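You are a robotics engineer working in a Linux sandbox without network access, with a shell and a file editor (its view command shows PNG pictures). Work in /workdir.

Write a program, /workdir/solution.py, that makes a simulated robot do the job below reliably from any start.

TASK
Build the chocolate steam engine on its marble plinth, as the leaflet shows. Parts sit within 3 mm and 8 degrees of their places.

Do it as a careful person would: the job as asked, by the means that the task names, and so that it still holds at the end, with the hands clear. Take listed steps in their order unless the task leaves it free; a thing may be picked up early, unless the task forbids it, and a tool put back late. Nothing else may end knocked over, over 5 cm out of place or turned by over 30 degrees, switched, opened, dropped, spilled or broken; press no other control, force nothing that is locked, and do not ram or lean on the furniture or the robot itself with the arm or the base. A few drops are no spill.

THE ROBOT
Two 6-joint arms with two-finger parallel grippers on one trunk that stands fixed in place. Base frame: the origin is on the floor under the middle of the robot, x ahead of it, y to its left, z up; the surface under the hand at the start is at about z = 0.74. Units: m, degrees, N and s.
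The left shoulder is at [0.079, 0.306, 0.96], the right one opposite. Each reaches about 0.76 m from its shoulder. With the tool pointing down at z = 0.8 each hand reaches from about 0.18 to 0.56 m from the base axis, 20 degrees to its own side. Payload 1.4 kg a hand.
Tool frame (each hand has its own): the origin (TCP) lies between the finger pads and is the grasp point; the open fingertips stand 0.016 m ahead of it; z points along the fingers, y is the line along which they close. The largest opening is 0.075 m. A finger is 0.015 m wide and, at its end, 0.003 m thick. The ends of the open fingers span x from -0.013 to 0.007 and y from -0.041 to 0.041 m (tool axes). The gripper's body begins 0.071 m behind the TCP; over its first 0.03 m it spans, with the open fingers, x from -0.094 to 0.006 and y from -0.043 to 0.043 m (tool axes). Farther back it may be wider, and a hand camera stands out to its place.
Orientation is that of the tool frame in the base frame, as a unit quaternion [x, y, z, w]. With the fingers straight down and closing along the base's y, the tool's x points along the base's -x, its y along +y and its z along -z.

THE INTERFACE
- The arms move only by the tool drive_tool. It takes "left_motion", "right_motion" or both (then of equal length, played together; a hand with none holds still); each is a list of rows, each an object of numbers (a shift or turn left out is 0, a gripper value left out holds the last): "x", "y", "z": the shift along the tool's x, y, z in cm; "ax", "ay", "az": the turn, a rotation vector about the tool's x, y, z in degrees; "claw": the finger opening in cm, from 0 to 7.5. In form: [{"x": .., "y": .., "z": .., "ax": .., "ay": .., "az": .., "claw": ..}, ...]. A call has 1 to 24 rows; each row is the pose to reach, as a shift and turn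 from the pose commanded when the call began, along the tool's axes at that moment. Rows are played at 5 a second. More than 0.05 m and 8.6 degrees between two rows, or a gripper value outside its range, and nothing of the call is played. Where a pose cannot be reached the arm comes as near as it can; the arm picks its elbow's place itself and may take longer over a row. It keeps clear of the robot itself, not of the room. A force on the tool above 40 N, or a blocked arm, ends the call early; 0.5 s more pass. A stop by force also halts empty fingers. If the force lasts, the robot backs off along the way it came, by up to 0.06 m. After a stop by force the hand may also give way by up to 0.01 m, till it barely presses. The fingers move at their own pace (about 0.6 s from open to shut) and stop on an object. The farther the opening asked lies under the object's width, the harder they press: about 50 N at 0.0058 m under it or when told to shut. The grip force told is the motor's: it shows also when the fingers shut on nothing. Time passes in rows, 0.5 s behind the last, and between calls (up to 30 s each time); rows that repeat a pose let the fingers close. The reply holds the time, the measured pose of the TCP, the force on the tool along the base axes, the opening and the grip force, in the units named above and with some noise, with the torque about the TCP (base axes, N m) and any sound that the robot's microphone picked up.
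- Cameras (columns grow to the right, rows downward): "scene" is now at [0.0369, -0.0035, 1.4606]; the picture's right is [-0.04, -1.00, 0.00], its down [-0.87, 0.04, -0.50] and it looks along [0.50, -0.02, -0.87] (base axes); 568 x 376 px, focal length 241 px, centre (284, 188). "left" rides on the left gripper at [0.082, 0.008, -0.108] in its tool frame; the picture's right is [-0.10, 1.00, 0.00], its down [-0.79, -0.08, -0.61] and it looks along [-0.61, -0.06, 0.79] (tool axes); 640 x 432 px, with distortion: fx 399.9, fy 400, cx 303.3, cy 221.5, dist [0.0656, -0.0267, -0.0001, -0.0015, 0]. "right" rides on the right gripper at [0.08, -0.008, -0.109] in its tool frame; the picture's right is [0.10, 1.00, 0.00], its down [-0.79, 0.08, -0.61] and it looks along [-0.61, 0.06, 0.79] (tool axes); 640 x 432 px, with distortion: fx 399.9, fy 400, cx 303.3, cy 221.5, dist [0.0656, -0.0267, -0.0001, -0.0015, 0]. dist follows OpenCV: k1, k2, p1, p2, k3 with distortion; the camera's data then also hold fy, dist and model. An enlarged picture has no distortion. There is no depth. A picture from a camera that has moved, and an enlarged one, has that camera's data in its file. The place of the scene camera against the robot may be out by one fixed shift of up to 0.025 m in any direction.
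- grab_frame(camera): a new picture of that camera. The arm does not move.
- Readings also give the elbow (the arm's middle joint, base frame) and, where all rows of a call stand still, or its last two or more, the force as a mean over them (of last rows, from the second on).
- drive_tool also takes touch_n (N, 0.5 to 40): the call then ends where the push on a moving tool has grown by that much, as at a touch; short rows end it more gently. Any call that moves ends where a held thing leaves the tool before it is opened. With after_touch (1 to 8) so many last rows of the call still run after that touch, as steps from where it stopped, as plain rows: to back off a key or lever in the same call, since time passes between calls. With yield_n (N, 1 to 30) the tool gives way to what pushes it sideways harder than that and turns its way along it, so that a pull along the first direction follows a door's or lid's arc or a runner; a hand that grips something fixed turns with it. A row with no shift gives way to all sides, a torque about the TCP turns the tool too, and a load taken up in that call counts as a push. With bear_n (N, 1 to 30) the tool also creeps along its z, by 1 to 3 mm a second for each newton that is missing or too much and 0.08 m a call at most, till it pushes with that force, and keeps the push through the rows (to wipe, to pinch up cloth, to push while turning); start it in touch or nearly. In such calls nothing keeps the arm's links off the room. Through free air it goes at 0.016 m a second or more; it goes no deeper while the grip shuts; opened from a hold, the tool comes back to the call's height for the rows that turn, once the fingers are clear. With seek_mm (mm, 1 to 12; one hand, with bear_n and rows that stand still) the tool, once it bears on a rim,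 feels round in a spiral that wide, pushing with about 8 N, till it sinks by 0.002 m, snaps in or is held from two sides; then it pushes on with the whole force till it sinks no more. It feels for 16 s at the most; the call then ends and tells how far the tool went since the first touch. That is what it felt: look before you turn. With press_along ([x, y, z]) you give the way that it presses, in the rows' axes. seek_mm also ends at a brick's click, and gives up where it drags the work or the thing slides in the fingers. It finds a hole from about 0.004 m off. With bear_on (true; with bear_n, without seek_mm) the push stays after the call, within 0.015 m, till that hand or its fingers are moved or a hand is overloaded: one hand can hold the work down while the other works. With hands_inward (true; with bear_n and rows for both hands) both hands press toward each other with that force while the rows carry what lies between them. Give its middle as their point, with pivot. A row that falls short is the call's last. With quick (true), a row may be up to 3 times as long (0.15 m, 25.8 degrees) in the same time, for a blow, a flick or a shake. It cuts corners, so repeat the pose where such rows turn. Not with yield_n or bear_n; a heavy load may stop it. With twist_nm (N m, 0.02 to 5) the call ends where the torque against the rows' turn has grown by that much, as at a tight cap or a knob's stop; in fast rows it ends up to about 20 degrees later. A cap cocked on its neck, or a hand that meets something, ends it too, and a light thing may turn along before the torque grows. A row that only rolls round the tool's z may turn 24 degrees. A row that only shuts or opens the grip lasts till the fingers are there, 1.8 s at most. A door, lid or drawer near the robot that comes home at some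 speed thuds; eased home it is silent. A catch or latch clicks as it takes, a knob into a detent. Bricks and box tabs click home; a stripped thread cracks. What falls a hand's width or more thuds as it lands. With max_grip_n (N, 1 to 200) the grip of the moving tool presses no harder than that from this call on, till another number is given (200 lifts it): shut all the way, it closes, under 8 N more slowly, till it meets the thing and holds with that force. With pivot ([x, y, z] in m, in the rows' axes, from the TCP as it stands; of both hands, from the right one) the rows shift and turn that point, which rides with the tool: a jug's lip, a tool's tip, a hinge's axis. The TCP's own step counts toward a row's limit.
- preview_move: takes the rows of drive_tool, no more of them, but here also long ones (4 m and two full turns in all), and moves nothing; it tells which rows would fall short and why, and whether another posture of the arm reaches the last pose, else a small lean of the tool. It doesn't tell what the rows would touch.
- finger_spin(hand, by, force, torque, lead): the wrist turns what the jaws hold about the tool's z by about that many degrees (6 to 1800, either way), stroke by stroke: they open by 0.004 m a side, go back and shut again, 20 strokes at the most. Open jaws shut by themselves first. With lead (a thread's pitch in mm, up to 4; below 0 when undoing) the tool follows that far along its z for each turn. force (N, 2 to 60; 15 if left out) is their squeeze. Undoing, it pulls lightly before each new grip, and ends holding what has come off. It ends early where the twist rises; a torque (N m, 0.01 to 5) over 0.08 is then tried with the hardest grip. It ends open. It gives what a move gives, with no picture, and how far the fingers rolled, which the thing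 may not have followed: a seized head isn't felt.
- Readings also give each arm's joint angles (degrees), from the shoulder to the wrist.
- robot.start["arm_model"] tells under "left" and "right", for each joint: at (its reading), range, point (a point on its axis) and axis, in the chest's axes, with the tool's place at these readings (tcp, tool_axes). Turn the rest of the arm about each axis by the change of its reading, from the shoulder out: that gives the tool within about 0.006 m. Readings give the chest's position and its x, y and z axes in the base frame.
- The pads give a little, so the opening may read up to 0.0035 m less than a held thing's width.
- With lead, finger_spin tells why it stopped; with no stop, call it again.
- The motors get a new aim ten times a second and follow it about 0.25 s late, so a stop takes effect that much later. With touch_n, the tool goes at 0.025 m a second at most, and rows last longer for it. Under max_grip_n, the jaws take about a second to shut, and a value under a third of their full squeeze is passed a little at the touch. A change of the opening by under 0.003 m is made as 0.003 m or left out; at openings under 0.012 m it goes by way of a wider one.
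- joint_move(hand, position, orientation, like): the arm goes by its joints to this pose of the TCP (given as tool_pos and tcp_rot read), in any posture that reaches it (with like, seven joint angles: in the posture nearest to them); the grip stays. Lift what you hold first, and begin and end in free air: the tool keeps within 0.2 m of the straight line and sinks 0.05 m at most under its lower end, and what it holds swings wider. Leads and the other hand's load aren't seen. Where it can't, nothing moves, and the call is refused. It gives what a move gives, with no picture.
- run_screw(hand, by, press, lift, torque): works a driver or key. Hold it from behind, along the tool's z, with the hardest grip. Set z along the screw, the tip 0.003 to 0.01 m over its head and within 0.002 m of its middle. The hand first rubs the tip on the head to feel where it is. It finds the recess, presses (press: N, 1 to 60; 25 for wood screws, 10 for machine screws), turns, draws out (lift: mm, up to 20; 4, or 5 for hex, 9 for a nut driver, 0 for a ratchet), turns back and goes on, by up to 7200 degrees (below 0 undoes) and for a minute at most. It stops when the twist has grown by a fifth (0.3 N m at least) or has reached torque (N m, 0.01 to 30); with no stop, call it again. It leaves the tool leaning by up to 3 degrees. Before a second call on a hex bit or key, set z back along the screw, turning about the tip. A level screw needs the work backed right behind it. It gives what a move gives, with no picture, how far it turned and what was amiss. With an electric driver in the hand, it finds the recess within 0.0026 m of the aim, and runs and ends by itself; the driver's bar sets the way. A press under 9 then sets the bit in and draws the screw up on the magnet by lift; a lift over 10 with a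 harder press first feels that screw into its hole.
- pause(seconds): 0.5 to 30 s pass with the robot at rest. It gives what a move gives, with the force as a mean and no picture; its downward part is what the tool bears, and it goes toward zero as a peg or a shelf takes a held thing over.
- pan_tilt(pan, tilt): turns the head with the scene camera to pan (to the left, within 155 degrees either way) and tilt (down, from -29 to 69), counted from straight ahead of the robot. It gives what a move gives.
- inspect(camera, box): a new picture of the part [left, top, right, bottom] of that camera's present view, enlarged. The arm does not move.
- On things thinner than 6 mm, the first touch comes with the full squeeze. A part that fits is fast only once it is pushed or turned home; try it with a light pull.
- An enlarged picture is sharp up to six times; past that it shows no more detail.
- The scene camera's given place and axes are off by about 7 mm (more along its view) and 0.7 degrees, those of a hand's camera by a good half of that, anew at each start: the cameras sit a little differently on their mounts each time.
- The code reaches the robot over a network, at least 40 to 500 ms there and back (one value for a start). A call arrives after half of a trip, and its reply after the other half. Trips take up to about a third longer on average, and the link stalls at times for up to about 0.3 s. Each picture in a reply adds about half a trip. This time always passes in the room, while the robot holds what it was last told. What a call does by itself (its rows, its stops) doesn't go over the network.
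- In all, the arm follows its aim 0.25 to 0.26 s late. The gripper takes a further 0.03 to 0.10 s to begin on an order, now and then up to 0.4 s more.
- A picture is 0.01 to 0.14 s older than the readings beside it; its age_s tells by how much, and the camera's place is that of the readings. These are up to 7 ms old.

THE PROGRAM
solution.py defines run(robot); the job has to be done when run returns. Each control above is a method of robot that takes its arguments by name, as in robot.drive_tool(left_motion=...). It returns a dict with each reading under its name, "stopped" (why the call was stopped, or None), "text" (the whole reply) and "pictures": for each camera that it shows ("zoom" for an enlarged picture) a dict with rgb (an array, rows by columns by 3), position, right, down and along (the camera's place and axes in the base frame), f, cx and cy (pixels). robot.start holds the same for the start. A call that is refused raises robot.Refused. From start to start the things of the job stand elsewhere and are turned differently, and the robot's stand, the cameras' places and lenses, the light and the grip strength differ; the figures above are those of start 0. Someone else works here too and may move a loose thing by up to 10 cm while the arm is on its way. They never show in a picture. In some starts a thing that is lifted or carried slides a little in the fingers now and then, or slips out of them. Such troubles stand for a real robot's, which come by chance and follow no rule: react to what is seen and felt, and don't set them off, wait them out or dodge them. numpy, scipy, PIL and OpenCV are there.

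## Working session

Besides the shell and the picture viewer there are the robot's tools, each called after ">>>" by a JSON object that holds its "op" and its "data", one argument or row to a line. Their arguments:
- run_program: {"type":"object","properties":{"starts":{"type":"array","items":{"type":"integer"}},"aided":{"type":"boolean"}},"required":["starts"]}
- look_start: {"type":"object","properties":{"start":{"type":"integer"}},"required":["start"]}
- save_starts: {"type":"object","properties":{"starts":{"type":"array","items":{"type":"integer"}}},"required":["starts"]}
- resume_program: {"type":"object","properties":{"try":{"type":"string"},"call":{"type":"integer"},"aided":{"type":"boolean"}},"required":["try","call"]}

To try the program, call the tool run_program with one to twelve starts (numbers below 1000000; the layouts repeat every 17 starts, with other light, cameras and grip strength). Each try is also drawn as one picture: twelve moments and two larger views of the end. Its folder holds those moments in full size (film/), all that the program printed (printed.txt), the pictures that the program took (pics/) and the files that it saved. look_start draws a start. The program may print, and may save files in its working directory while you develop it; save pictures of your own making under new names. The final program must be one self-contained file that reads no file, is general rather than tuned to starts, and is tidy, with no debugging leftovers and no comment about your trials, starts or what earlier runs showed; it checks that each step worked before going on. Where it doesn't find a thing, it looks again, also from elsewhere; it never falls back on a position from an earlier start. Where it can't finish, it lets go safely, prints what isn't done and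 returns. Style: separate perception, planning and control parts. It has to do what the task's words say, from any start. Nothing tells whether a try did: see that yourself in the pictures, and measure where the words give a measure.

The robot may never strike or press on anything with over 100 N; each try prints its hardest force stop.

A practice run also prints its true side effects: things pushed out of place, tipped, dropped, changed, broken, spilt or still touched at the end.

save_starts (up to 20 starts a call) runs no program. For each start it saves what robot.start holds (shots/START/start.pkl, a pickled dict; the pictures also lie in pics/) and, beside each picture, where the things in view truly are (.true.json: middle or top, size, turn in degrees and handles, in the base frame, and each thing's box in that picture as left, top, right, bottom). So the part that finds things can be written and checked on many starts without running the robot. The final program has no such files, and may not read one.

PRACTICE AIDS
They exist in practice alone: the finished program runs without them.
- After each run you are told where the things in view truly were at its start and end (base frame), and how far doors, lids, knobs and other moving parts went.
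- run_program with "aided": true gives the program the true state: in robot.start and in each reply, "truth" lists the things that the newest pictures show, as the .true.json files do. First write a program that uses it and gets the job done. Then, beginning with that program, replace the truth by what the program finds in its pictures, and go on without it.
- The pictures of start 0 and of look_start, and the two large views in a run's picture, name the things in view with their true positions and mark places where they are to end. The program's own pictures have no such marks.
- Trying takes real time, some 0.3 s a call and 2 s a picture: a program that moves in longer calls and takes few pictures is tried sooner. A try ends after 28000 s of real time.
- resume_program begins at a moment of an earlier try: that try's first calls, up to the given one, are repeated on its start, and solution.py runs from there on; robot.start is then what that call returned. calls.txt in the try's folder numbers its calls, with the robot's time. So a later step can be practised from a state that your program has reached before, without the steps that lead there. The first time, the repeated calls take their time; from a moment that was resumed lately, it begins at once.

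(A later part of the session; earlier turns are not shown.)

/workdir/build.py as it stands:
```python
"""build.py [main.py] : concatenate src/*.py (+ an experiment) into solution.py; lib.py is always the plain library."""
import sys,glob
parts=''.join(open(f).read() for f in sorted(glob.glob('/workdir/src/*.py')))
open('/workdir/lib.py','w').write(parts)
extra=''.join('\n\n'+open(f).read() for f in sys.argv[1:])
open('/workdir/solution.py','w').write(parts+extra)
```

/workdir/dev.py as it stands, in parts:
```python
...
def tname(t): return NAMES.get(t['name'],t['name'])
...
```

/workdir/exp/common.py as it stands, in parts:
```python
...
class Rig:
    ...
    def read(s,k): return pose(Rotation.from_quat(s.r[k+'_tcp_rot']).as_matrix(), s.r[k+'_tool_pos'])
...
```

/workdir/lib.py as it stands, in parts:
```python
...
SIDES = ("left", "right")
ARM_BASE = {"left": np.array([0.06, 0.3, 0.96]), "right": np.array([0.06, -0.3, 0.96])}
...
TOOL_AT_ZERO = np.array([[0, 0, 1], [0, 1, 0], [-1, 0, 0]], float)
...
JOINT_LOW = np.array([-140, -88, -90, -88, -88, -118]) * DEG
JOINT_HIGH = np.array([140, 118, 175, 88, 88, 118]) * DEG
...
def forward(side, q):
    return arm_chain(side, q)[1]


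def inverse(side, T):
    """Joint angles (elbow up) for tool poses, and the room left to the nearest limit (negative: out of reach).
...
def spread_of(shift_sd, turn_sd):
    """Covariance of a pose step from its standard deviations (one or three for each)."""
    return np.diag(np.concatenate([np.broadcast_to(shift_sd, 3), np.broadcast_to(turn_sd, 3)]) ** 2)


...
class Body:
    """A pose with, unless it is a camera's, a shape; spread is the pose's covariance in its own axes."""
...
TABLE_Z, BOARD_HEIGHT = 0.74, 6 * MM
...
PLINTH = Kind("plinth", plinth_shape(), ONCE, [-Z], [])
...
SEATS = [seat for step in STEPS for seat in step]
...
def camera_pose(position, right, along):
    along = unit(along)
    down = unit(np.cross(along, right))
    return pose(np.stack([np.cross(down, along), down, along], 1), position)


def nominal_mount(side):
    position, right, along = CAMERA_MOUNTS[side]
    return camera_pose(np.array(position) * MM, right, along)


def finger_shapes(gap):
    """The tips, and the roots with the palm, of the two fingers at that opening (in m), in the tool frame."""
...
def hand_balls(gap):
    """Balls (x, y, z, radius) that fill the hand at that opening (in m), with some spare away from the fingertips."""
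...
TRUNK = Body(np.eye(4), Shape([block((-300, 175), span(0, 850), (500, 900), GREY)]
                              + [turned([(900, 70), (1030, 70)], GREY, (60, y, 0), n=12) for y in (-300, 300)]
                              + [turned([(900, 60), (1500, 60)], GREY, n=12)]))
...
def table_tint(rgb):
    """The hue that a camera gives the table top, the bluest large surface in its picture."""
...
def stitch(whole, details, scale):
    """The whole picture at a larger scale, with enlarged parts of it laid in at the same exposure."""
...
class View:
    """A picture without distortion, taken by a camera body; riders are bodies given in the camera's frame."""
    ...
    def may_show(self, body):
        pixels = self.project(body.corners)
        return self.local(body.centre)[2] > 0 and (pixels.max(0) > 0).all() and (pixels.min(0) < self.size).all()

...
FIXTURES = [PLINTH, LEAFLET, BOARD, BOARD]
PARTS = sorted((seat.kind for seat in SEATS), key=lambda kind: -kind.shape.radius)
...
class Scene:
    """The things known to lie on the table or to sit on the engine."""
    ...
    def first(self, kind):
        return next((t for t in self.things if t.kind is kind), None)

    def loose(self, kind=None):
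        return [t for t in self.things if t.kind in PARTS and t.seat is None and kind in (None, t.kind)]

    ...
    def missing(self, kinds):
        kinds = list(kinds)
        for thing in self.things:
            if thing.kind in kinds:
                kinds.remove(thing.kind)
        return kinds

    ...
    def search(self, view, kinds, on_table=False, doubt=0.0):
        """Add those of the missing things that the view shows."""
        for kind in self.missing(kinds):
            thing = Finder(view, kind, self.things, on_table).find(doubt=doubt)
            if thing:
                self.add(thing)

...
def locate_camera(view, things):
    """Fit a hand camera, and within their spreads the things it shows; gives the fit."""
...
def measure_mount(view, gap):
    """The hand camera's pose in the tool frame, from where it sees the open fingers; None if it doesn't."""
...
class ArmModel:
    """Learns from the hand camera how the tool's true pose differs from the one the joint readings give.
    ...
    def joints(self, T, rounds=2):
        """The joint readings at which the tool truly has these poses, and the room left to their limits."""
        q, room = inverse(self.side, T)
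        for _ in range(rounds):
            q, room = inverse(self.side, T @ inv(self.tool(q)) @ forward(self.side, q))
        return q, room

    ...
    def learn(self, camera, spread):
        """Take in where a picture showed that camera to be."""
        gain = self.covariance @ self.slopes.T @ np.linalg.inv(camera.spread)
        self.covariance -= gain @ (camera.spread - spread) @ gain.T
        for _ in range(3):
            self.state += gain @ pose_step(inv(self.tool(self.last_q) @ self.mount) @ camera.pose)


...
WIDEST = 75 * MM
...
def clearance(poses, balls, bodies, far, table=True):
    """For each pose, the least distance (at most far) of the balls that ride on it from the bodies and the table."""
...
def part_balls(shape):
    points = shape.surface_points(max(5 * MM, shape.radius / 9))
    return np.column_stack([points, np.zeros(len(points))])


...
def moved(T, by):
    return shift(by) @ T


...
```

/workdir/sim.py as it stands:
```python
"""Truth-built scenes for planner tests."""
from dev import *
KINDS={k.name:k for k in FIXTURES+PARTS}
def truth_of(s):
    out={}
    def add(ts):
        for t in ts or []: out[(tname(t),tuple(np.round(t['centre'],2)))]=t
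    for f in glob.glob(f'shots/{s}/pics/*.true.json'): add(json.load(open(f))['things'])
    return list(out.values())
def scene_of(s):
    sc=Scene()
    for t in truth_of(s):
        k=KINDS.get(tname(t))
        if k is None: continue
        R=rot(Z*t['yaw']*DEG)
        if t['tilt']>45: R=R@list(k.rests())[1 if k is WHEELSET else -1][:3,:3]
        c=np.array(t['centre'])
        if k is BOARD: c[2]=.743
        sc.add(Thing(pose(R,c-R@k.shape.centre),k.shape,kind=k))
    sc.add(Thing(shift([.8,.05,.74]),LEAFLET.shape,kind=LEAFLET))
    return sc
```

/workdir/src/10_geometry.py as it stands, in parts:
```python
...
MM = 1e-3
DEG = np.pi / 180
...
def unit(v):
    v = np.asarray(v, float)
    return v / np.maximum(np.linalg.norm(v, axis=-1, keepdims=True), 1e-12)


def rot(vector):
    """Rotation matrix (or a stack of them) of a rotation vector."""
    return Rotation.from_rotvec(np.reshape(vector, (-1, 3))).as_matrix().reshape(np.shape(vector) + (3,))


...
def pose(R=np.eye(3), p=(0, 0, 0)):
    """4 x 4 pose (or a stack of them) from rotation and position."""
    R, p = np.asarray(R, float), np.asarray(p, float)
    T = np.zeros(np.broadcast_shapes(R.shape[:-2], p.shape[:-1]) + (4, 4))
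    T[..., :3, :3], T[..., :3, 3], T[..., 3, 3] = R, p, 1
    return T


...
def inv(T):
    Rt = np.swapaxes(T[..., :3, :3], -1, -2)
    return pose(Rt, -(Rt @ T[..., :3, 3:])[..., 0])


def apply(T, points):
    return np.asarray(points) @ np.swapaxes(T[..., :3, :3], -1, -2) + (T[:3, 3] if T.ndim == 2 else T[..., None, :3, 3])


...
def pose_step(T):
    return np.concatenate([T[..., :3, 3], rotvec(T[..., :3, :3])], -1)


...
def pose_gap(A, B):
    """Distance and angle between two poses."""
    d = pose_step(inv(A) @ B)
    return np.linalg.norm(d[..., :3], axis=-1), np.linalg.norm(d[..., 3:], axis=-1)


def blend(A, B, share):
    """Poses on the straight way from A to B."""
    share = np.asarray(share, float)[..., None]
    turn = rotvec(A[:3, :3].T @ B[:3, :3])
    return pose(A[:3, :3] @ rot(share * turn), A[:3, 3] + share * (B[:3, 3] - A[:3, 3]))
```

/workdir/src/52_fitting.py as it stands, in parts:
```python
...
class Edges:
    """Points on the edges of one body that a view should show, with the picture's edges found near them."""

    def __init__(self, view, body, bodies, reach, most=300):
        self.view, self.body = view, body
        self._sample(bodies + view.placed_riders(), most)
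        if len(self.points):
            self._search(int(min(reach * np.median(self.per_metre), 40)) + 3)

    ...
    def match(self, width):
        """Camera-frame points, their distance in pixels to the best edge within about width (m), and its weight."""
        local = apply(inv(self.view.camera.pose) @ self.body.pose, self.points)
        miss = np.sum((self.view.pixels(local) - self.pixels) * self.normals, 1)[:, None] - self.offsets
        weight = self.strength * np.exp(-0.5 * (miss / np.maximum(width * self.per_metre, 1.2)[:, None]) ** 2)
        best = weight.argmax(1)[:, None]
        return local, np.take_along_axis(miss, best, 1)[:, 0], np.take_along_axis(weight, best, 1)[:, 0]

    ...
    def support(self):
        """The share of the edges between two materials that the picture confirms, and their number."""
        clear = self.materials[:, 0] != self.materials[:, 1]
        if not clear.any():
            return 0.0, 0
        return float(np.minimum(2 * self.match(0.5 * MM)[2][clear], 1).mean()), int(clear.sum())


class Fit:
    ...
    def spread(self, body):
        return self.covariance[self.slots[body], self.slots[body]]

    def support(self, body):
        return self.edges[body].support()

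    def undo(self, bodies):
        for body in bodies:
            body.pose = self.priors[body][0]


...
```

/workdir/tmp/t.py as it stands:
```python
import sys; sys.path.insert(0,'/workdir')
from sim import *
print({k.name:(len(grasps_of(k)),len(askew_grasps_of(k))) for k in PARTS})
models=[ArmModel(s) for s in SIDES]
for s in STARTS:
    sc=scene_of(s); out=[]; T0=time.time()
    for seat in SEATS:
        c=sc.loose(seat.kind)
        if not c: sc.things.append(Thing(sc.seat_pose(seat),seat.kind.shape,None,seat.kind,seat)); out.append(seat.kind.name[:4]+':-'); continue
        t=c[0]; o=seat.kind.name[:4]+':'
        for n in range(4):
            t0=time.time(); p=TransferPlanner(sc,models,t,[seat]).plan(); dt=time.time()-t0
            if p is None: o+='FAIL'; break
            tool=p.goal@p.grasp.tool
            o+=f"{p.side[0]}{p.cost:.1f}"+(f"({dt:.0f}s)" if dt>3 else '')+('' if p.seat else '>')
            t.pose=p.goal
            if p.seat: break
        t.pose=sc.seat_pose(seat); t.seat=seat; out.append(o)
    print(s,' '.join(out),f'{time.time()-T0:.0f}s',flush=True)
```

```bash
cd /workdir && (timeout 550 python3 -c "STARTS=range(3,10);exec(open('tmp/t.py').read())" | tail -n +2 > tmp/o1 & timeout 550 python3 -c "STARTS=range(10,17);exec(open('tmp/t.py').read())" | tail -n +2 > tmp/o2; wait; cat tmp/o1 tmp/o2); cat > tmp/t2.py <<'E'
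import sys; sys.path.insert(0,'/workdir')
from sim import *
for s in range(17):
    T=truth_of(s); print(s,[(t['centre'][:2],t['yaw']) for t in T if tname(t)=='plinth'],[(tname(t),t['centre'],t['yaw'],t['tilt']) for t in T if tname(t)!='board' and min(np.hypot(t['centre'][0]-.06,abs(t['centre'][1])-.3),9)>.7])
E
python3 -c "exec(open('tmp/t2.py').read())"
```

```text
3 whee:l0.1 whee:l0.3 whee:l3.9 foot:l3.0 boil:l7.5>l0.0 bunk:l1.6 cab:l1.7 lamp:- funn:l0.0 stea:r3.4 sand:l3.3 truf:l4.3 truf:r8.5(4s)>l4.1 roof:l1.0 13s
4 whee:l4.6 whee:l4.9 whee:l3.7 foot:FAIL boil:FAIL bunk:r11.4>l2.3 cab:r9.8>l5.8 lamp:FAIL funn:r3.7 stea:l3.3 sand:l3.9 truf:FAIL truf:FAIL roof:l3.2 42s
5 whee:r0.8 whee:l0.8 whee:l4.6 foot:l2.5 boil:l5.7>r0.8 bunk:- cab:r4.1 lamp:r6.6>l1.6 funn:r0.9 stea:r2.8 sand:r2.1 truf:r3.8 truf:r6.3 roof:l10.5>r1.1 12s
6 whee:l0.1 whee:l0.4 whee:l0.4 foot:l3.0 boil:l0.1 bunk:r3.4 cab:l3.6 lamp:r1.8 funn:r0.9 stea:r3.3 sand:r13.5(9s)>r4.8 truf:FAIL truf:- roof:FAIL 22s
7 whee:l0.4 whee:l0.4 whee:l0.7 foot:l4.3 boil:FAIL bunk:r8.3>l4.0 cab:FAIL lamp:- funn:r0.7 stea:r1.5 sand:l3.3 truf:FAIL truf:FAIL roof:l15.3(4s)>l3.5 43s
8 whee:l6.0 whee:l0.7 whee:l0.1 foot:FAIL boil:l14.1(5s)>l0.0 bunk:r5.0 cab:l0.3 lamp:FAIL funn:l0.0 stea:l1.1 sand:- truf:l4.5 truf:l4.1 roof:l1.8 21s
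9 whee:l5.2 whee:l0.0 whee:l0.0 foot:l0.6 boil:l0.3 bunk:l1.6 cab:l0.0 lamp:r3.6 funn:r0.9 stea:FAIL sand:r3.0 truf:l5.5 truf:r8.5>l4.1 roof:l1.4 9s
10 whee:l0.1 whee:l0.4 whee:l0.6 foot:FAIL boil:l14.8(6s)>l0.2 bunk:l11.0>r0.5 cab:FAIL lamp:r7.6>l1.0 funn:r3.9 stea:r3.3 sand:l1.9 truf:r3.8 truf:FAIL roof:l2.0 38s
11 whee:l0.1 whee:l0.7 whee:- foot:l0.6 boil:l9.2(3s) bunk:r0.5 cab:r0.2 lamp:l1.0 funn:l1.6 stea:r4.7 sand:l1.1 truf:FAIL truf:l9.5(6s)>l4.1 roof:- 37s
12 whee:l0.4 whee:l0.9 whee:l0.3 foot:l4.1 boil:l0.0 bunk:r0.5 cab:l0.0 lamp:- funn:l0.9 stea:l1.3 sand:- truf:r5.5 truf:r4.1 roof:l1.9 3s
13 whee:l0.1 whee:l0.3 whee:l4.8 foot:l2.1 boil:l0.2 bunk:r1.3 cab:r0.2 lamp:r1.9 funn:r0.1 stea:r7.1 sand:r1.3 truf:r5.5 truf:r11.2(3s)>l4.6 roof:l4.0 9s
14 whee:l0.1 whee:l4.9 whee:l0.1 foot:l2.1 boil:l0.4 bunk:l0.5 cab:r2.2 lamp:- funn:l0.9 stea:l1.2 sand:l4.6 truf:l4.0 truf:FAIL roof:FAIL 23s
15 whee:l0.6 whee:r0.8 whee:l4.7 foot:l4.4 boil:FAIL bunk:r0.8 cab:r0.7 lamp:- funn:r1.5 stea:FAIL sand:r3.6 truf:FAIL truf:FAIL roof:r1.9 38s
16 whee:l5.7 whee:l0.7 whee:l0.4 foot:l12.4>l5.1 boil:l2.0 bunk:- cab:r0.9 lamp:FAIL funn:FAIL stea:FAIL sand:- truf:r4.9 truf:l4.7 roof:FAIL 14s
0 [([0.492, -0.061], -99.0)] []
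1 [([0.356, 0.115], -1.0)] []
2 [([0.478, 0.095], 92.0)] [('footplate', [0.76, 0.412, 0.754], -171.0, 3), ('bunker', [0.753, -0.148, 0.756], -117.0, 7), ('truffle', [0.769, -0.295, 0.752], 161.0, 0)]
3 [([0.401, 0.135], 7.0)] []
4 [([0.641, 0.089], 89.0)] []
5 [([0.497, -0.054], -92.0)] []
6 [([0.472, 0.061], -6.0)] []
7 [([0.517, 0.033], -7.0)] [('boiler', [0.777, 0.425, 0.773], -116.0, 9), ('cab', [0.723, 0.035, 0.768], 22.0, 0), ('truffle', [0.779, -0.38, 0.752], -91.0, 0)]
8 [([0.376, 0.22], -4.0)] []
9 [([0.393, 0.166], 6.0)] []
10 [([0.482, 0.037], -93.0)] [('cab', [0.812, -0.222, 0.768], 149.0, 0)]
11 [([0.399, 0.14], -121.0)] []
12 [([0.355, 0.141], -96.0)] []
13 [([0.382, 0.053], -4.0)] []
14 [([0.49, 0.15], -90.0)] []
15 [([0.534, -0.046], -94.0)] []
16 [([0.54, 0.028], 175.0)] [('roof', [0.792, 0.232, 0.749], 16.0, 0)]
```

```bash
cd /workdir && cat > src/62_paths.py <<'E'


# ======================================================================================
# Planning: free ways for an arm, and places to look from
# ======================================================================================

def parked(side):
    """Joint angles at which the arm is beside the table, out of the other's way and the scene camera's."""
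    return np.array([80 if side == "left" else -80, -10, 112, 70, 0, 0]) * DEG


def within_limits(q):
    return np.clip(q, np.where(np.arange(6) == 2, 25 * DEG, JOINT_LOW + 3 * DEG), JOINT_HIGH - 3 * DEG)


def joint_line(vias, step=1.5 * DEG):
    parts = [np.linspace(a, b, int(np.abs(b - a).max() / step) + 2)[1:] for a, b in zip(vias, vias[1:])]
    return np.vstack([vias[0]] + parts)


def free_way(model, start, goal, balls, obstacles, margin):
    """Joint readings from start to goal, as low as keeps the balls on the tool that margin clear; None if none does.

    Near both ends the way may be as close to things as the ends themselves are.
    """
    ends = model.tool(np.array([start, goal]))
    at_ends = np.minimum(clearance(ends, balls, obstacles, margin), margin) - 1 * MM
    radial = unit((ends[:, :3, 3] - ARM_BASE[model.side]) * (1, 1, 0))
    best, best_slack = None, -margin / 2
    for level, inward in itertools.product(TABLE_Z + np.array([0, 90, 130, 170, 220, 280]) * MM, (0, 0.06, 0.14)):
        raised = moved(ends, np.maximum(level - ends[:, 2, 3:], 0) * Z - inward * radial)
        vias = within_limits(model.joints(raised, 1)[0]) if level > TABLE_Z or inward else []
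        way = joint_line([start, *vias, goal])
        tools = model.tool(way)
        from_ends = np.linalg.norm(tools[:, None, :3, 3] - ends[:, :3, 3], axis=-1)
        needed = np.minimum((at_ends + 0.2 * from_ends).min(1), margin)
        slack = (clearance(tools, balls, obstacles, margin) - needed).min()
        if slack >= 0:
            return way
        if slack > best_slack:
            best, best_slack = way, slack
    return best


def viewpoints(model, target, distance, obstacles, count, margin=40 * MM):
    """Joint readings, as unlike as may be, at which the hand camera has the target in clear view above the fingers."""
    outward = np.arctan2(*(target - ARM_BASE[model.side])[1::-1])
    swing, tilt, roll = np.reshape(np.meshgrid(np.arange(-45, 46, 15), np.arange(-15, 61, 15), np.arange(-105, 106, 15)),
                                   (3, -1, 1)) * DEG
    R = rot((outward + swing) * Z) @ rot((np.pi / 2 - tilt) * Y) @ rot(roll * X) @ TOOL_AT_ZERO
    tools = pose(R, target - R @ apply(model.mount, distance * unit([0, -0.25, 1])))
    q, room = model.joints(tools, 1)
    sights = unit((tools @ model.mount)[:, :3, 3] - target)
    fine = np.flatnonzero((room > 10 * DEG) & (np.abs(q[:, 4]) < 50 * DEG) & (sights[:, 2] > 0.35))
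    if len(fine):
        fine = fine[clearance(tools[fine], hand_balls(WIDEST)[::3], obstacles, margin) >= margin - 1e-9]
    if not len(fine):
        return []
    q, sights = q[fine], sights[fine]
    chosen = [np.argmax(sights[:, 2] - 0.1 * np.abs(q[:, 4:]).sum(1))]
    while len(chosen) < count:
        chosen.append(np.argmax(np.linalg.norm(q[:, None] - q[chosen], axis=-1).min(1) + 2 * sights[:, 2]))
    return list(q[chosen])
E
cat > src/70_control.py <<'E'


# ======================================================================================
# Control: the head and the arms
# ======================================================================================

class Trouble(Exception):
    """A step has not worked out; the job goes on from a fresh look."""


class Rig:
    """The robot, with its latest readings."""

    def __init__(self, robot):
        self.robot, self.readings = robot, dict(robot.start)

    def call(self, control, **arguments):
        try:
            reply = getattr(self.robot, control)(**arguments)
        except self.robot.Refused as refusal:
            raise Trouble(f"{control} was refused: {refusal}") from refusal
        self.readings.update(reply)
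        return reply

    def picture(self, camera, box):
        return self.call("inspect", camera=camera, box=[float(edge) for edge in box])["pictures"]["zoom"]

    def frame_size(self, camera):
        return np.array(self.robot.start["pictures"][camera]["rgb"].shape[1::-1])

    def enlarged(self, camera, pixel, zoom):
        """A picture of the part of the camera's view round that pixel."""
        size = self.frame_size(camera)
        corner = np.clip(pixel - size / zoom / 2, 0, size - size / zoom)
        return self.picture(camera, [*corner, *(corner + size / zoom)])


class Head:
    """Takes in the whole table with the scene camera."""
    ZOOM, TILT = 3, 56

    def __init__(self, rig):
        self.rig, self.camera = rig, None

    def view(self):
        if self.camera is None:
            self.rig.call("pan_tilt", pan=0, tilt=self.TILT)
        self.rig.call("pause", seconds=0.5)
        whole = self.rig.call("grab_frame", camera="scene")["pictures"]["scene"]
        if self.camera is None:
            self.camera = Body(camera_pose(whole["position"], whole["right"], whole["along"]), None,
                               spread_of(15 * MM, 0.7 * DEG))
        corners = apply(inv(self.camera.pose), [(x, y, TABLE_Z) for x in (0.2, 0.95) for y in (-0.66, 0.76)])
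        pixels = corners[:, :2] / corners[:, 2:] * whole["f"] + (whole["cx"], whole["cy"])
        size = self.rig.frame_size("scene")
        low, high, tile = np.maximum(pixels.min(0), 0), np.minimum(pixels.max(0), size), size / self.ZOOM
        centres = [np.linspace(a + t / 2, b - t / 2, int(np.ceil((b - a) / t))) for a, b, t in zip(low, high, tile)]
        tiles = [self.rig.enlarged("scene", np.array(centre), self.ZOOM) for centre in itertools.product(*centres)]
        rgb, f, centre = stitch(whole, tiles, self.ZOOM)
        return View(rgb, f, centre, self.camera, table_tint(rgb))


class Arm:
    """Moves one arm to true poses, and takes pictures with its camera. held is a part given in the tool frame."""
    ZOOM = 2

    def __init__(self, rig, side):
        self.rig, self.side, self.model = rig, side, ArmModel(side)
        self.held, self.held_width, self.tint = None, 0.0, None

    def _read(self, name):
        return self.rig.readings[f"{self.side}_{name}"]

    @property
    def reading(self):
        return pose(Rotation.from_quat(self._read("tcp_rot")).as_matrix(), self._read("tool_pos"))

    @property
    def q(self):
        return inverse(self.side, self.reading)[0]

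    @property
    def tool(self):
        return self.model.tool(self.q)

    @property
    def gap(self):
        return self._read("finger_gap")

    def _drive(self, readings, opening=None, **options):
        """Play rows that take the tool's reading through these poses."""
        steps = pose_step(inv(self.reading) @ readings) * np.r_[[100] * 3, [1 / DEG] * 3]
        claw = {} if opening is None else {"claw": 100 * float(opening)}
        rows = [dict(zip(("x", "y", "z", "ax", "ay", "az"), step.tolist()), **claw) for step in steps]
        reply = self.rig.call("drive_tool", **{f"{self.side}_motion": rows}, **options)
        if self.held and self.gap < self.held_width - 5 * MM:
            kind, self.held = self.held.kind, None
            raise Trouble(f"the {kind.name} has slipped out of the fingers")
        if reply["stopped"] or "as far as the arm can" in reply["text"]:
            raise Trouble(f"the {self.side} arm was stopped: {reply['stopped'] or 'out of reach'}")

    def _follow(self, q, stride, opening=None, **options):
        """Go through these joint readings by at most stride a row, easing in and out."""
        poses = forward(self.side, q)
        distance, angle = pose_gap(poses[:-1], poses[1:])
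        progress = np.r_[0, np.cumsum(np.maximum(distance / stride, angle / (7 * DEG)) + 1e-9)]
        while True:
            left = progress[-1] - progress[0]
            reach = left / np.ceil(max(left, 1e-6) / 14)
            weights = np.minimum(np.minimum(np.arange(1, 30), np.arange(1, 30)[::-1]), 2)
            rows = int(np.ceil(reach)) + 1
            weights = np.minimum(np.minimum(np.arange(rows) + 1, rows - np.arange(rows)), 2)
            marks = progress[0] + reach * np.cumsum(weights) / weights.sum()
            along = np.stack([np.interp(marks, progress, joint) for joint in q.T], 1)
            offset = (self.q - q[0]) * (1 - (marks - progress[0]) / reach)[:, None]
            self._drive(forward(self.side, along + offset), opening, **options)
            ahead = progress > marks[-1] + 1e-6
            if not ahead.any():
                return
            q, progress = np.vstack([along[-1], q[ahead]]), np.r_[marks[-1], progress[ahead]]

    def balls(self, opening):
        balls = hand_balls(opening)
        if self.held:
            carried = part_balls(self.held.shape)
            balls = np.vstack([balls, np.column_stack([apply(self.held.pose, carried[:, :3]), carried[:, 3]])])
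        return balls

    def travel(self, goal, things, opening=None, margin=18 * MM):
        """Go to the joint readings goal on a way that is clear of the things."""
        way = free_way(self.model, self.q, goal, self.balls(max(self.gap, opening or 0)), things + [TRUNK], margin)
        if way is None:
            raise Trouble(f"there is no free way for the {self.side} arm")
        self._follow(way, (30 if self.held else 40) * MM, opening)

    def line(self, goal, stride=10 * MM, **options):
        """Go straight to a true pose."""
        self._follow(self.model.joints(blend(self.tool, goal, np.linspace(0, 1, 9)))[0], stride, **options)

    def miss(self, goal, point=(0, 0, 0)):
        """How far a point given in the tool frame is from where the goal has it, and the turn that is left."""
        return apply(goal, point) - apply(self.tool, point), pose_gap(self.tool, goal)[1]

    def settle(self, goal, across, up, point=(0, 0, 0), turn=0.8 * DEG, tries=5):
        """Make up for the joints' friction and sag, till the tool is that near to a true pose; tells whether it is."""
        wanted = forward(self.side, self.model.joints(goal)[0])
        for attempt in range(tries + 1):
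            offset, angle = self.miss(goal, point)
            if np.linalg.norm(offset[:2]) < across and abs(offset[2]) < up and angle < turn:
                return True
            if attempt < tries:
                self._drive(blend(self.reading, wanted, [0.5, 1, 1]))
        return False

    def open(self, opening):
        self.held = None
        self._drive(np.array([self.reading] * 3), min(opening, WIDEST))

    def close(self, force):
        self._drive(np.array([self.reading] * 2), 0, max_grip_n=force)
        self.rig.call("pause", seconds=0.5)

    def view(self, focus=None, bare=False):
        """What the hand camera sees, in finer detail round the focus; bare leaves the hand itself in the picture."""
        self.rig.call("pause", seconds=0.5)
        whole = self.rig.picture(self.side, [0, 0, *self.rig.frame_size(self.side)])
        camera = self.model.camera(self.q)
        local = apply(inv(camera.pose), self.tool[:3, 3] if focus is None else focus)
        pixel = local[:2] / max(local[2], 0.05) * whole["f"] + (whole["cx"], whole["cy"])
        rgb, f, centre = stitch(whole, [self.rig.enlarged(self.side, pixel, self.ZOOM)], self.ZOOM)
        if bare:
            tints = [table_tint(rgb)] + [self.tint] * (self.tint is not None)
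            self.tint = max(tints, key=lambda tint: tint[1] - tint[0])
            return View(rgb, f, centre, Body(self.model.mount), self.tint)
        to_camera = inv(self.model.mount)
        riders = [Body(to_camera, shape) for shape in finger_shapes(self.gap)]
        if self.held:
            riders.append(Body(to_camera @ self.held.pose, self.held.shape))
        return View(rgb, f, centre, camera, self.tint, riders)
E
python3 - <<'E'
s=open('/workdir/src/70_control.py').read()
s=s.replace("            weights = np.minimum(np.minimum(np.arange(1, 30), np.arange(1, 30)[::-1]), 2)\n","")
open('/workdir/src/70_control.py','w').write(s)
E
cat > src/80_task.py <<'E'


# ======================================================================================
# The job
# ======================================================================================

class Builder:
    """Builds the engine, part by part, checking each step and starting over on a part where one fails."""

    def __init__(self, robot):
        self.rig, self.scene = Rig(robot), Scene()
        self.head, self.arms = Head(self.rig), {side: Arm(self.rig, side) for side in SIDES}
        self.active, self.barred = None, []

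    # ---- looking

    def look(self, arm, focus):
        """Locate the arm, and what it holds, from a picture; gives the view and the fit, if that found enough."""
        view = arm.view(focus)
        fit = locate_camera(view, self.scene.things)
        if fit and fit.overall_support() > 0.55:
            arm.model.learn(view.camera, fit.spread(view.camera))
            fit.undo([t for t in fit.edges if fit.support(t)[0] < 0.5 or t.kind is PLINTH])
        elif fit:
            fit.undo(fit.slots)
            fit = None
        return view, fit

    def survey(self):
        """Find the things on the table anew with the scene camera."""
        self.use(None)
        view = self.head.view()
        if not self.scene.things:
            self.scene.search(view, FIXTURES, True, 15 * MM)
            self.scene.level(view)
        self.scene.things = [t for t in self.scene.things if t not in self.scene.loose()]
        self.scene.search(view, FIXTURES + PARTS, True)

    def measure_hand(self, arm):
        """Find how the camera sits on the hand."""
        if arm.gap < WIDEST - 2 * MM:
            arm.open(WIDEST)
        mount = measure_mount(arm.view(bare=True), arm.gap)
        if mount is not None:
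            arm.model.mount = mount
        return mount is not None

    def calibrate(self, arm):
        """Learn the arm's errors by looking at the plinth from several sides."""
        self.use(arm.side)
        target = self.scene.first(PLINTH).centre
        for goal in viewpoints(arm.model, target, 0.28, self.scene.things + [TRUNK], 3, 70 * MM):
            arm.travel(goal, self.scene.things, margin=60 * MM)
            self.look(arm, target)

    # ---- moving

    def use(self, side):
        """Park whichever arm is not that one."""
        for arm in self.arms.values():
            if arm.side != side and np.abs(arm.q - parked(arm.side)).max() > 10 * DEG:
                arm.travel(parked(arm.side), self.scene.things, margin=30 * MM)
        self.active = side
        return self.arms.get(side)

    def prepare(self):
        for arm in self.arms.values():
            self.measure_hand(arm)
        self.survey()
        for arm in self.arms.values():
            self.calibrate(arm)
E
python3 - <<'E'
s=open('/workdir/src/52_fitting.py').read()
s=s.replace('''    def undo(self, bodies):''','''    def overall_support(self):
        shares, counts = np.transpose([edges.support() for edges in self.edges.values()])
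        return shares @ counts / (counts.sum() + 10)

    def undo(self, bodies):''')
open('/workdir/src/52_fitting.py','w').write(s)
E
cat > exp/dbg.py <<'E'
# ---- development add-on: logging and overlays
import time, pickle, traceback
_T0=time.process_time(); _LOG=open('log.txt','w'); _N=[0]; _B=[None]; _CALLS=[0]
np.set_printoptions(precision=1,suppress=True,linewidth=200)
_U=np.r_[[1e3]*3,[1/DEG]*3]
def log(*a):
    t=_B[0].rig.readings.get('t',0) if _B[0] else 0
    print(f'[{_CALLS[0]:4d} {t:5.0f} {time.process_time()-_T0:4.0f}]',*a,file=_LOG,flush=True)
def overlay(view,edges,name,scale=.75):
    im=(255*(np.clip(view.smooth,0,255)/255.)**.7).astype(np.uint8)
    for e in edges:
        if not len(e.points): continue
        loc,miss,w=e.match(.5*MM)
        for u,k in zip(view.pixels(loc),w): cv2.circle(im,tuple(int(round(c*8)) for c in u),12,(0,255,0) if k>.2 else (255,0,255),-1,cv2.LINE_AA,3)
    cv2.imwrite(name,cv2.resize(im,None,fx=scale,fy=scale,interpolation=cv2.INTER_AREA)[...,::-1],[cv2.IMWRITE_JPEG_QUALITY,85])
def dump_things(things): return [(t.kind.name,t.pose,SEATS.index(t.seat) if t.seat else None) for t in things]
def dump_state(b): return dict(things=dump_things(b.scene.things),arms={s:(a.model.state.copy(),a.model.covariance.copy(),a.model.mount,a.model.last_q,a.tint,a.q,a.gap,a.held and (a.held.kind.name,a.held.pose,a.held_width)) for s,a in b.arms.items()},head=b.head.camera and b.head.camera.pose)
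def wrap(cls,name):
    def deco(f):
        old=getattr(cls,name); setattr(cls,name,lambda *a,**k:f(old,*a,**k))
    return deco
@wrap(Builder,'__init__')
def _(old,self,robot): old(self,robot); _B[0]=self
@wrap(Rig,'call')
def _(old,self,control,**k):
    _CALLS[0]+=1; r=old(self,control,**k)
    if r.get('stopped') or 'as far as' in r.get('text',''): log('  STOP',r.get('stopped'),[l for l in r['text'].split('\n') if 'as far' in l])
    for l in r.get('text','').split('\n'):
        if 'sound' in l.lower() or 'heard' in l.lower(): log('  SOUND',l)
    return r
@wrap(Trouble,'__init__')
def _(old,self,*a): old(self,*a); log('TROUBLE',*a)
@wrap(Builder,'look')
def _(old,self,arm,*a,**k):
    before=arm.tool; g=arm.held and arm.held.pose; view,fit=old(self,arm,*a,**k); _N[0]+=1
    d=pose_step(inv(before)@arm.tool)*_U
    s=' '.join(f'{t.kind.name[:4]}:{fit.support(t)[0]:.2f}/{fit.support(t)[1]}' for t in fit.edges if fit.support(t)[1]>10 and fit.support(t)[0]<.7) if fit else 'NO FIT'
    shown=[t for t in self.scene.things if view.may_show(t)]; E=[Edges(view,t,shown,2*MM) for t in shown]; h=''
    if arm.held and g is not None:
        b=Body(arm.tool@arm.held.pose,arm.held.shape); r=view.riders; view.riders=r[:2]; e=Edges(view,b,shown+[b],2*MM); E.append(e); view.riders=r
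        h=f' held {e.support()[0]:.2f}/{e.support()[1]} {pose_step(arm.held.pose@inv(g))*_U}'
    log(f'look{_N[0]} {arm.side[0]} d={np.linalg.norm(d[:3]):.1f}mm {np.linalg.norm(d[3:]):.1f}deg sup {fit.overall_support() if fit else 0:.2f}',s,h)
    overlay(view,E,f'look{_N[0]:03d}.jpg'); return view,fit
@wrap(Head,'view')
def _(old,self): v=old(self); self.last=v; return v
@wrap(Builder,'survey')
def _(old,self,*a):
    old(self,*a); v=self.head.last; _N[0]+=1; T=self.scene.things
    overlay(v,[Edges(v,t,T,2*MM) for t in T],f'look{_N[0]:03d}.jpg',1); log(f'survey{_N[0]} missing',[k.name for k in self.scene.missing(FIXTURES+PARTS)])
@wrap(Builder,'measure_hand')
def _(old,self,arm): r=old(self,arm); log('mount',r,pose_step(inv(nominal_mount(arm.side))@arm.model.mount)*_U); return r
@wrap(Arm,'settle')
def _(old,self,goal,across,up,point=(0,0,0),*a,**k):
    n=_CALLS[0]; m0=self.miss(goal,point); r=old(self,goal,across,up,point,*a,**k); m=self.miss(goal,point)
    log(f'  settle {r} n={_CALLS[0]-n} from {m0[0]*1e3} {m0[1]/DEG:.1f} to {m[0]*1e3} {m[1]/DEG:.1f} F={np.array(self._read("ft_force"))}'); return r
@wrap(Arm,'travel')
def _(old,self,goal,*a,**k):
    n=_CALLS[0]; old(self,goal,*a,**k); m=self.miss(self.model.tool(goal)); log(f'  travel {self.side[0]} n={_CALLS[0]-n} q={(goal/DEG).round()} miss {m[0]*1e3} {m[1]/DEG:.1f}')
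E
cat > exp/e5.py <<'E'
def run(robot):
    b=Builder(robot)
    try:
        b.prepare()
    except Exception: traceback.print_exc()
    pickle.dump(dump_state(b),open('state.pkl','wb'))
    print('missing',[k.name for k in b.scene.missing(FIXTURES+PARTS)])
E
python3 build.py exp/dbg.py exp/e5.py; python3 -c "import solution" && rm -f log.txt
```

```text
(no output)
```

>>> {"op": "run_program", "data": {
  "starts": [4]
}}

```text
start 4: the program ran to its end; ended at 95 s after 54 calls; force stops 0; side effects: none; picture: runs/010_start4/film.png
truly, at the start (base frame, m): marble track plinth middle [0.641, 0.089, 0.774], turned 89.0 degrees; chocolate wheelset middle [0.499, 0.217, 0.757], turned 42.0 degrees; chocolate wheelset middle [0.537, 0.122, 0.757], turned -152.0 degrees; chocolate wheelset middle [0.328, 0.295, 0.757], turned -167.0 degrees; chocolate footplate middle [0.701, 0.398, 0.755], turned -15.0 degrees; chocolate boiler middle [0.35, 0.119, 0.768], turned -125.0 degrees; chocolate funnel middle [0.466, -0.253, 0.764], turned -95.0 degrees; steam dome middle [0.459, -0.152, 0.757], turned 118.0 degrees; sand dome middle [0.594, -0.092, 0.754], turned 176.0 degrees; chocolate lamp middle [0.418, -0.211, 0.75], turned 103.0 degrees; chocolate cab middle [0.514, -0.348, 0.774], turned 106.0 degrees; cab roof middle [0.66, 0.521, 0.755], turned 147.0 degrees; coal bunker middle [0.739, -0.251, 0.755], turned 114.0 degrees; coal truffle middle [0.499, 0.178, 0.752], turned -170.0 degrees; coal truffle middle [0.549, -0.253, 0.758], turned 42.0 degrees; parts board middle [0.591, 0.405, 0.745], turned -87.0 degrees
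truly, at the end (base frame, m): marble track plinth middle [0.641, 0.089, 0.774], turned 89.0 degrees; chocolate wheelset middle [0.499, 0.217, 0.757], turned 42.0 degrees; chocolate wheelset middle [0.537, 0.122, 0.757], turned -152.0 degrees; chocolate wheelset middle [0.328, 0.295, 0.757], turned -167.0 degrees; chocolate footplate middle [0.701, 0.398, 0.755], turned -15.0 degrees; chocolate boiler middle [0.35, 0.119, 0.768], turned -125.0 degrees; chocolate funnel middle [0.466, -0.253, 0.764], turned -95.0 degrees; steam dome middle [0.459, -0.152, 0.757], turned 118.0 degrees; cab roof middle [0.66, 0.521, 0.755], turned 147.0 degrees; coal bunker middle [0.739, -0.251, 0.755], turned 114.0 degrees; coal truffle middle [0.499, 0.178, 0.752], turned -170.0 degrees; parts board middle [0.588, -0.22, 0.743], turned -85.0 degrees; leaflet middle [0.841, 0.097, 0.873], turned -91.0 degrees; parts board middle [0.591, 0.405, 0.745], turned -87.0 degrees
missing []
```

```bash
cd /workdir && cat runs/010_start4/log.txt; tail -5 runs/010_start4/printed.txt; ls runs/010_start4; cat > show.py <<'E'
"""show.py RUNDIR n1 n2 ... : contact sheet of look overlays"""
import sys,cv2,numpy as np
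d=sys.argv[1]; ns=sys.argv[2:]; ims=[]
cols=1 if len(ns)==1 else 2 if len(ns)<=4 else 3
w=1200 if cols==1 else 780 if cols==2 else 560
for n in ns:
    im=cv2.imread(f'/workdir/runs/{d}/look{int(n):03d}.jpg'); im=cv2.resize(im,(w,int(w*432/640)),interpolation=cv2.INTER_AREA); cv2.putText(im,n,(5,22),0,.7,(0,255,255),2); ims.append(im)
while len(ims)%cols: ims.append(0*ims[0])
cv2.imwrite('/workdir/tmp/a.png',np.vstack([np.hstack(ims[i:i+cols]) for i in range(0,len(ims),cols)]))
E
python3 show.py 010_start4 2 3 4 5 6 7
```

```text
[   3     1    0] mount True [ 0.6 -1.7 -4.  -0.1  0.1  0. ]
[   6     3    0] mount True [-2.6  1.9 -9.  -0.  -0.   0. ]
[   7     7    0]   travel l n=1 q=[ 80. -10. 112.  70.   0.   0.] miss [ 0.7 -0.4 -0. ] 0.6
[   8    10    1]   travel r n=1 q=[-80. -10. 112.  70.   0.   0.] miss [ 0.1  0.6 -0.8] 0.3
[  17    12    8] survey1 missing []
[  19    29    8]   travel l n=2 q=[-30.  47.  63.  46.  19.  68.] miss [ 2.2  0.6 -0.5] 0.2
[  22    30    9] look2 l d=17.8mm 3.4deg sup 0.91  
[  24    38    9]   travel l n=2 q=[ -18.   36.   83.   31.   -1. -103.] miss [ 0.3 -0.2 -1. ] 0.3
[  27    40    9] look3 l d=3.1mm 0.9deg sup 0.79 boar:0.64/156 foot:0.56/88 
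[  30    50   10]   travel l n=3 q=[-22.  27. 114.  -5.   2. 103.] miss [-0.2  0.3 -5.4] 0.7
[  33    51   10] look4 l d=1.7mm 0.2deg sup 0.93  
[  36    61   11]   travel l n=3 q=[ 80. -10. 112.  70.   0.   0.] miss [ 3.3  1.2 -0.1] 0.2
[  39    70   11]   travel r n=3 q=[ 47.  58.  59.  28. -29. -71.] miss [-0.3 -1.1  0.9] 0.3
[  42    71   11] look5 r d=10.0mm 1.8deg sup 0.85 truf:0.61/19 
[  45    81   12]   travel r n=3 q=[ 32.  44.  86.   5.   1. 104.] miss [-0.3  2.6 -4.9] 0.7
[  48    83   12] look6 r d=3.1mm 1.1deg sup 0.86  
[  51    93   13]   travel r n=3 q=[  36.   44.   86.    5.   -1. -104.] miss [-0.2  1.5 -1.4] 0.3
[  54    94   13] look7 r d=1.4mm 0.5deg sup 0.85 truf:0.70/62 
missing []
calls.txt
film
film.png
log.txt
look001.jpg
look002.jpg
look003.jpg
look004.jpg
look005.jpg
look006.jpg
look007.jpg
pics
printed.txt
solution.py
state.pkl
```

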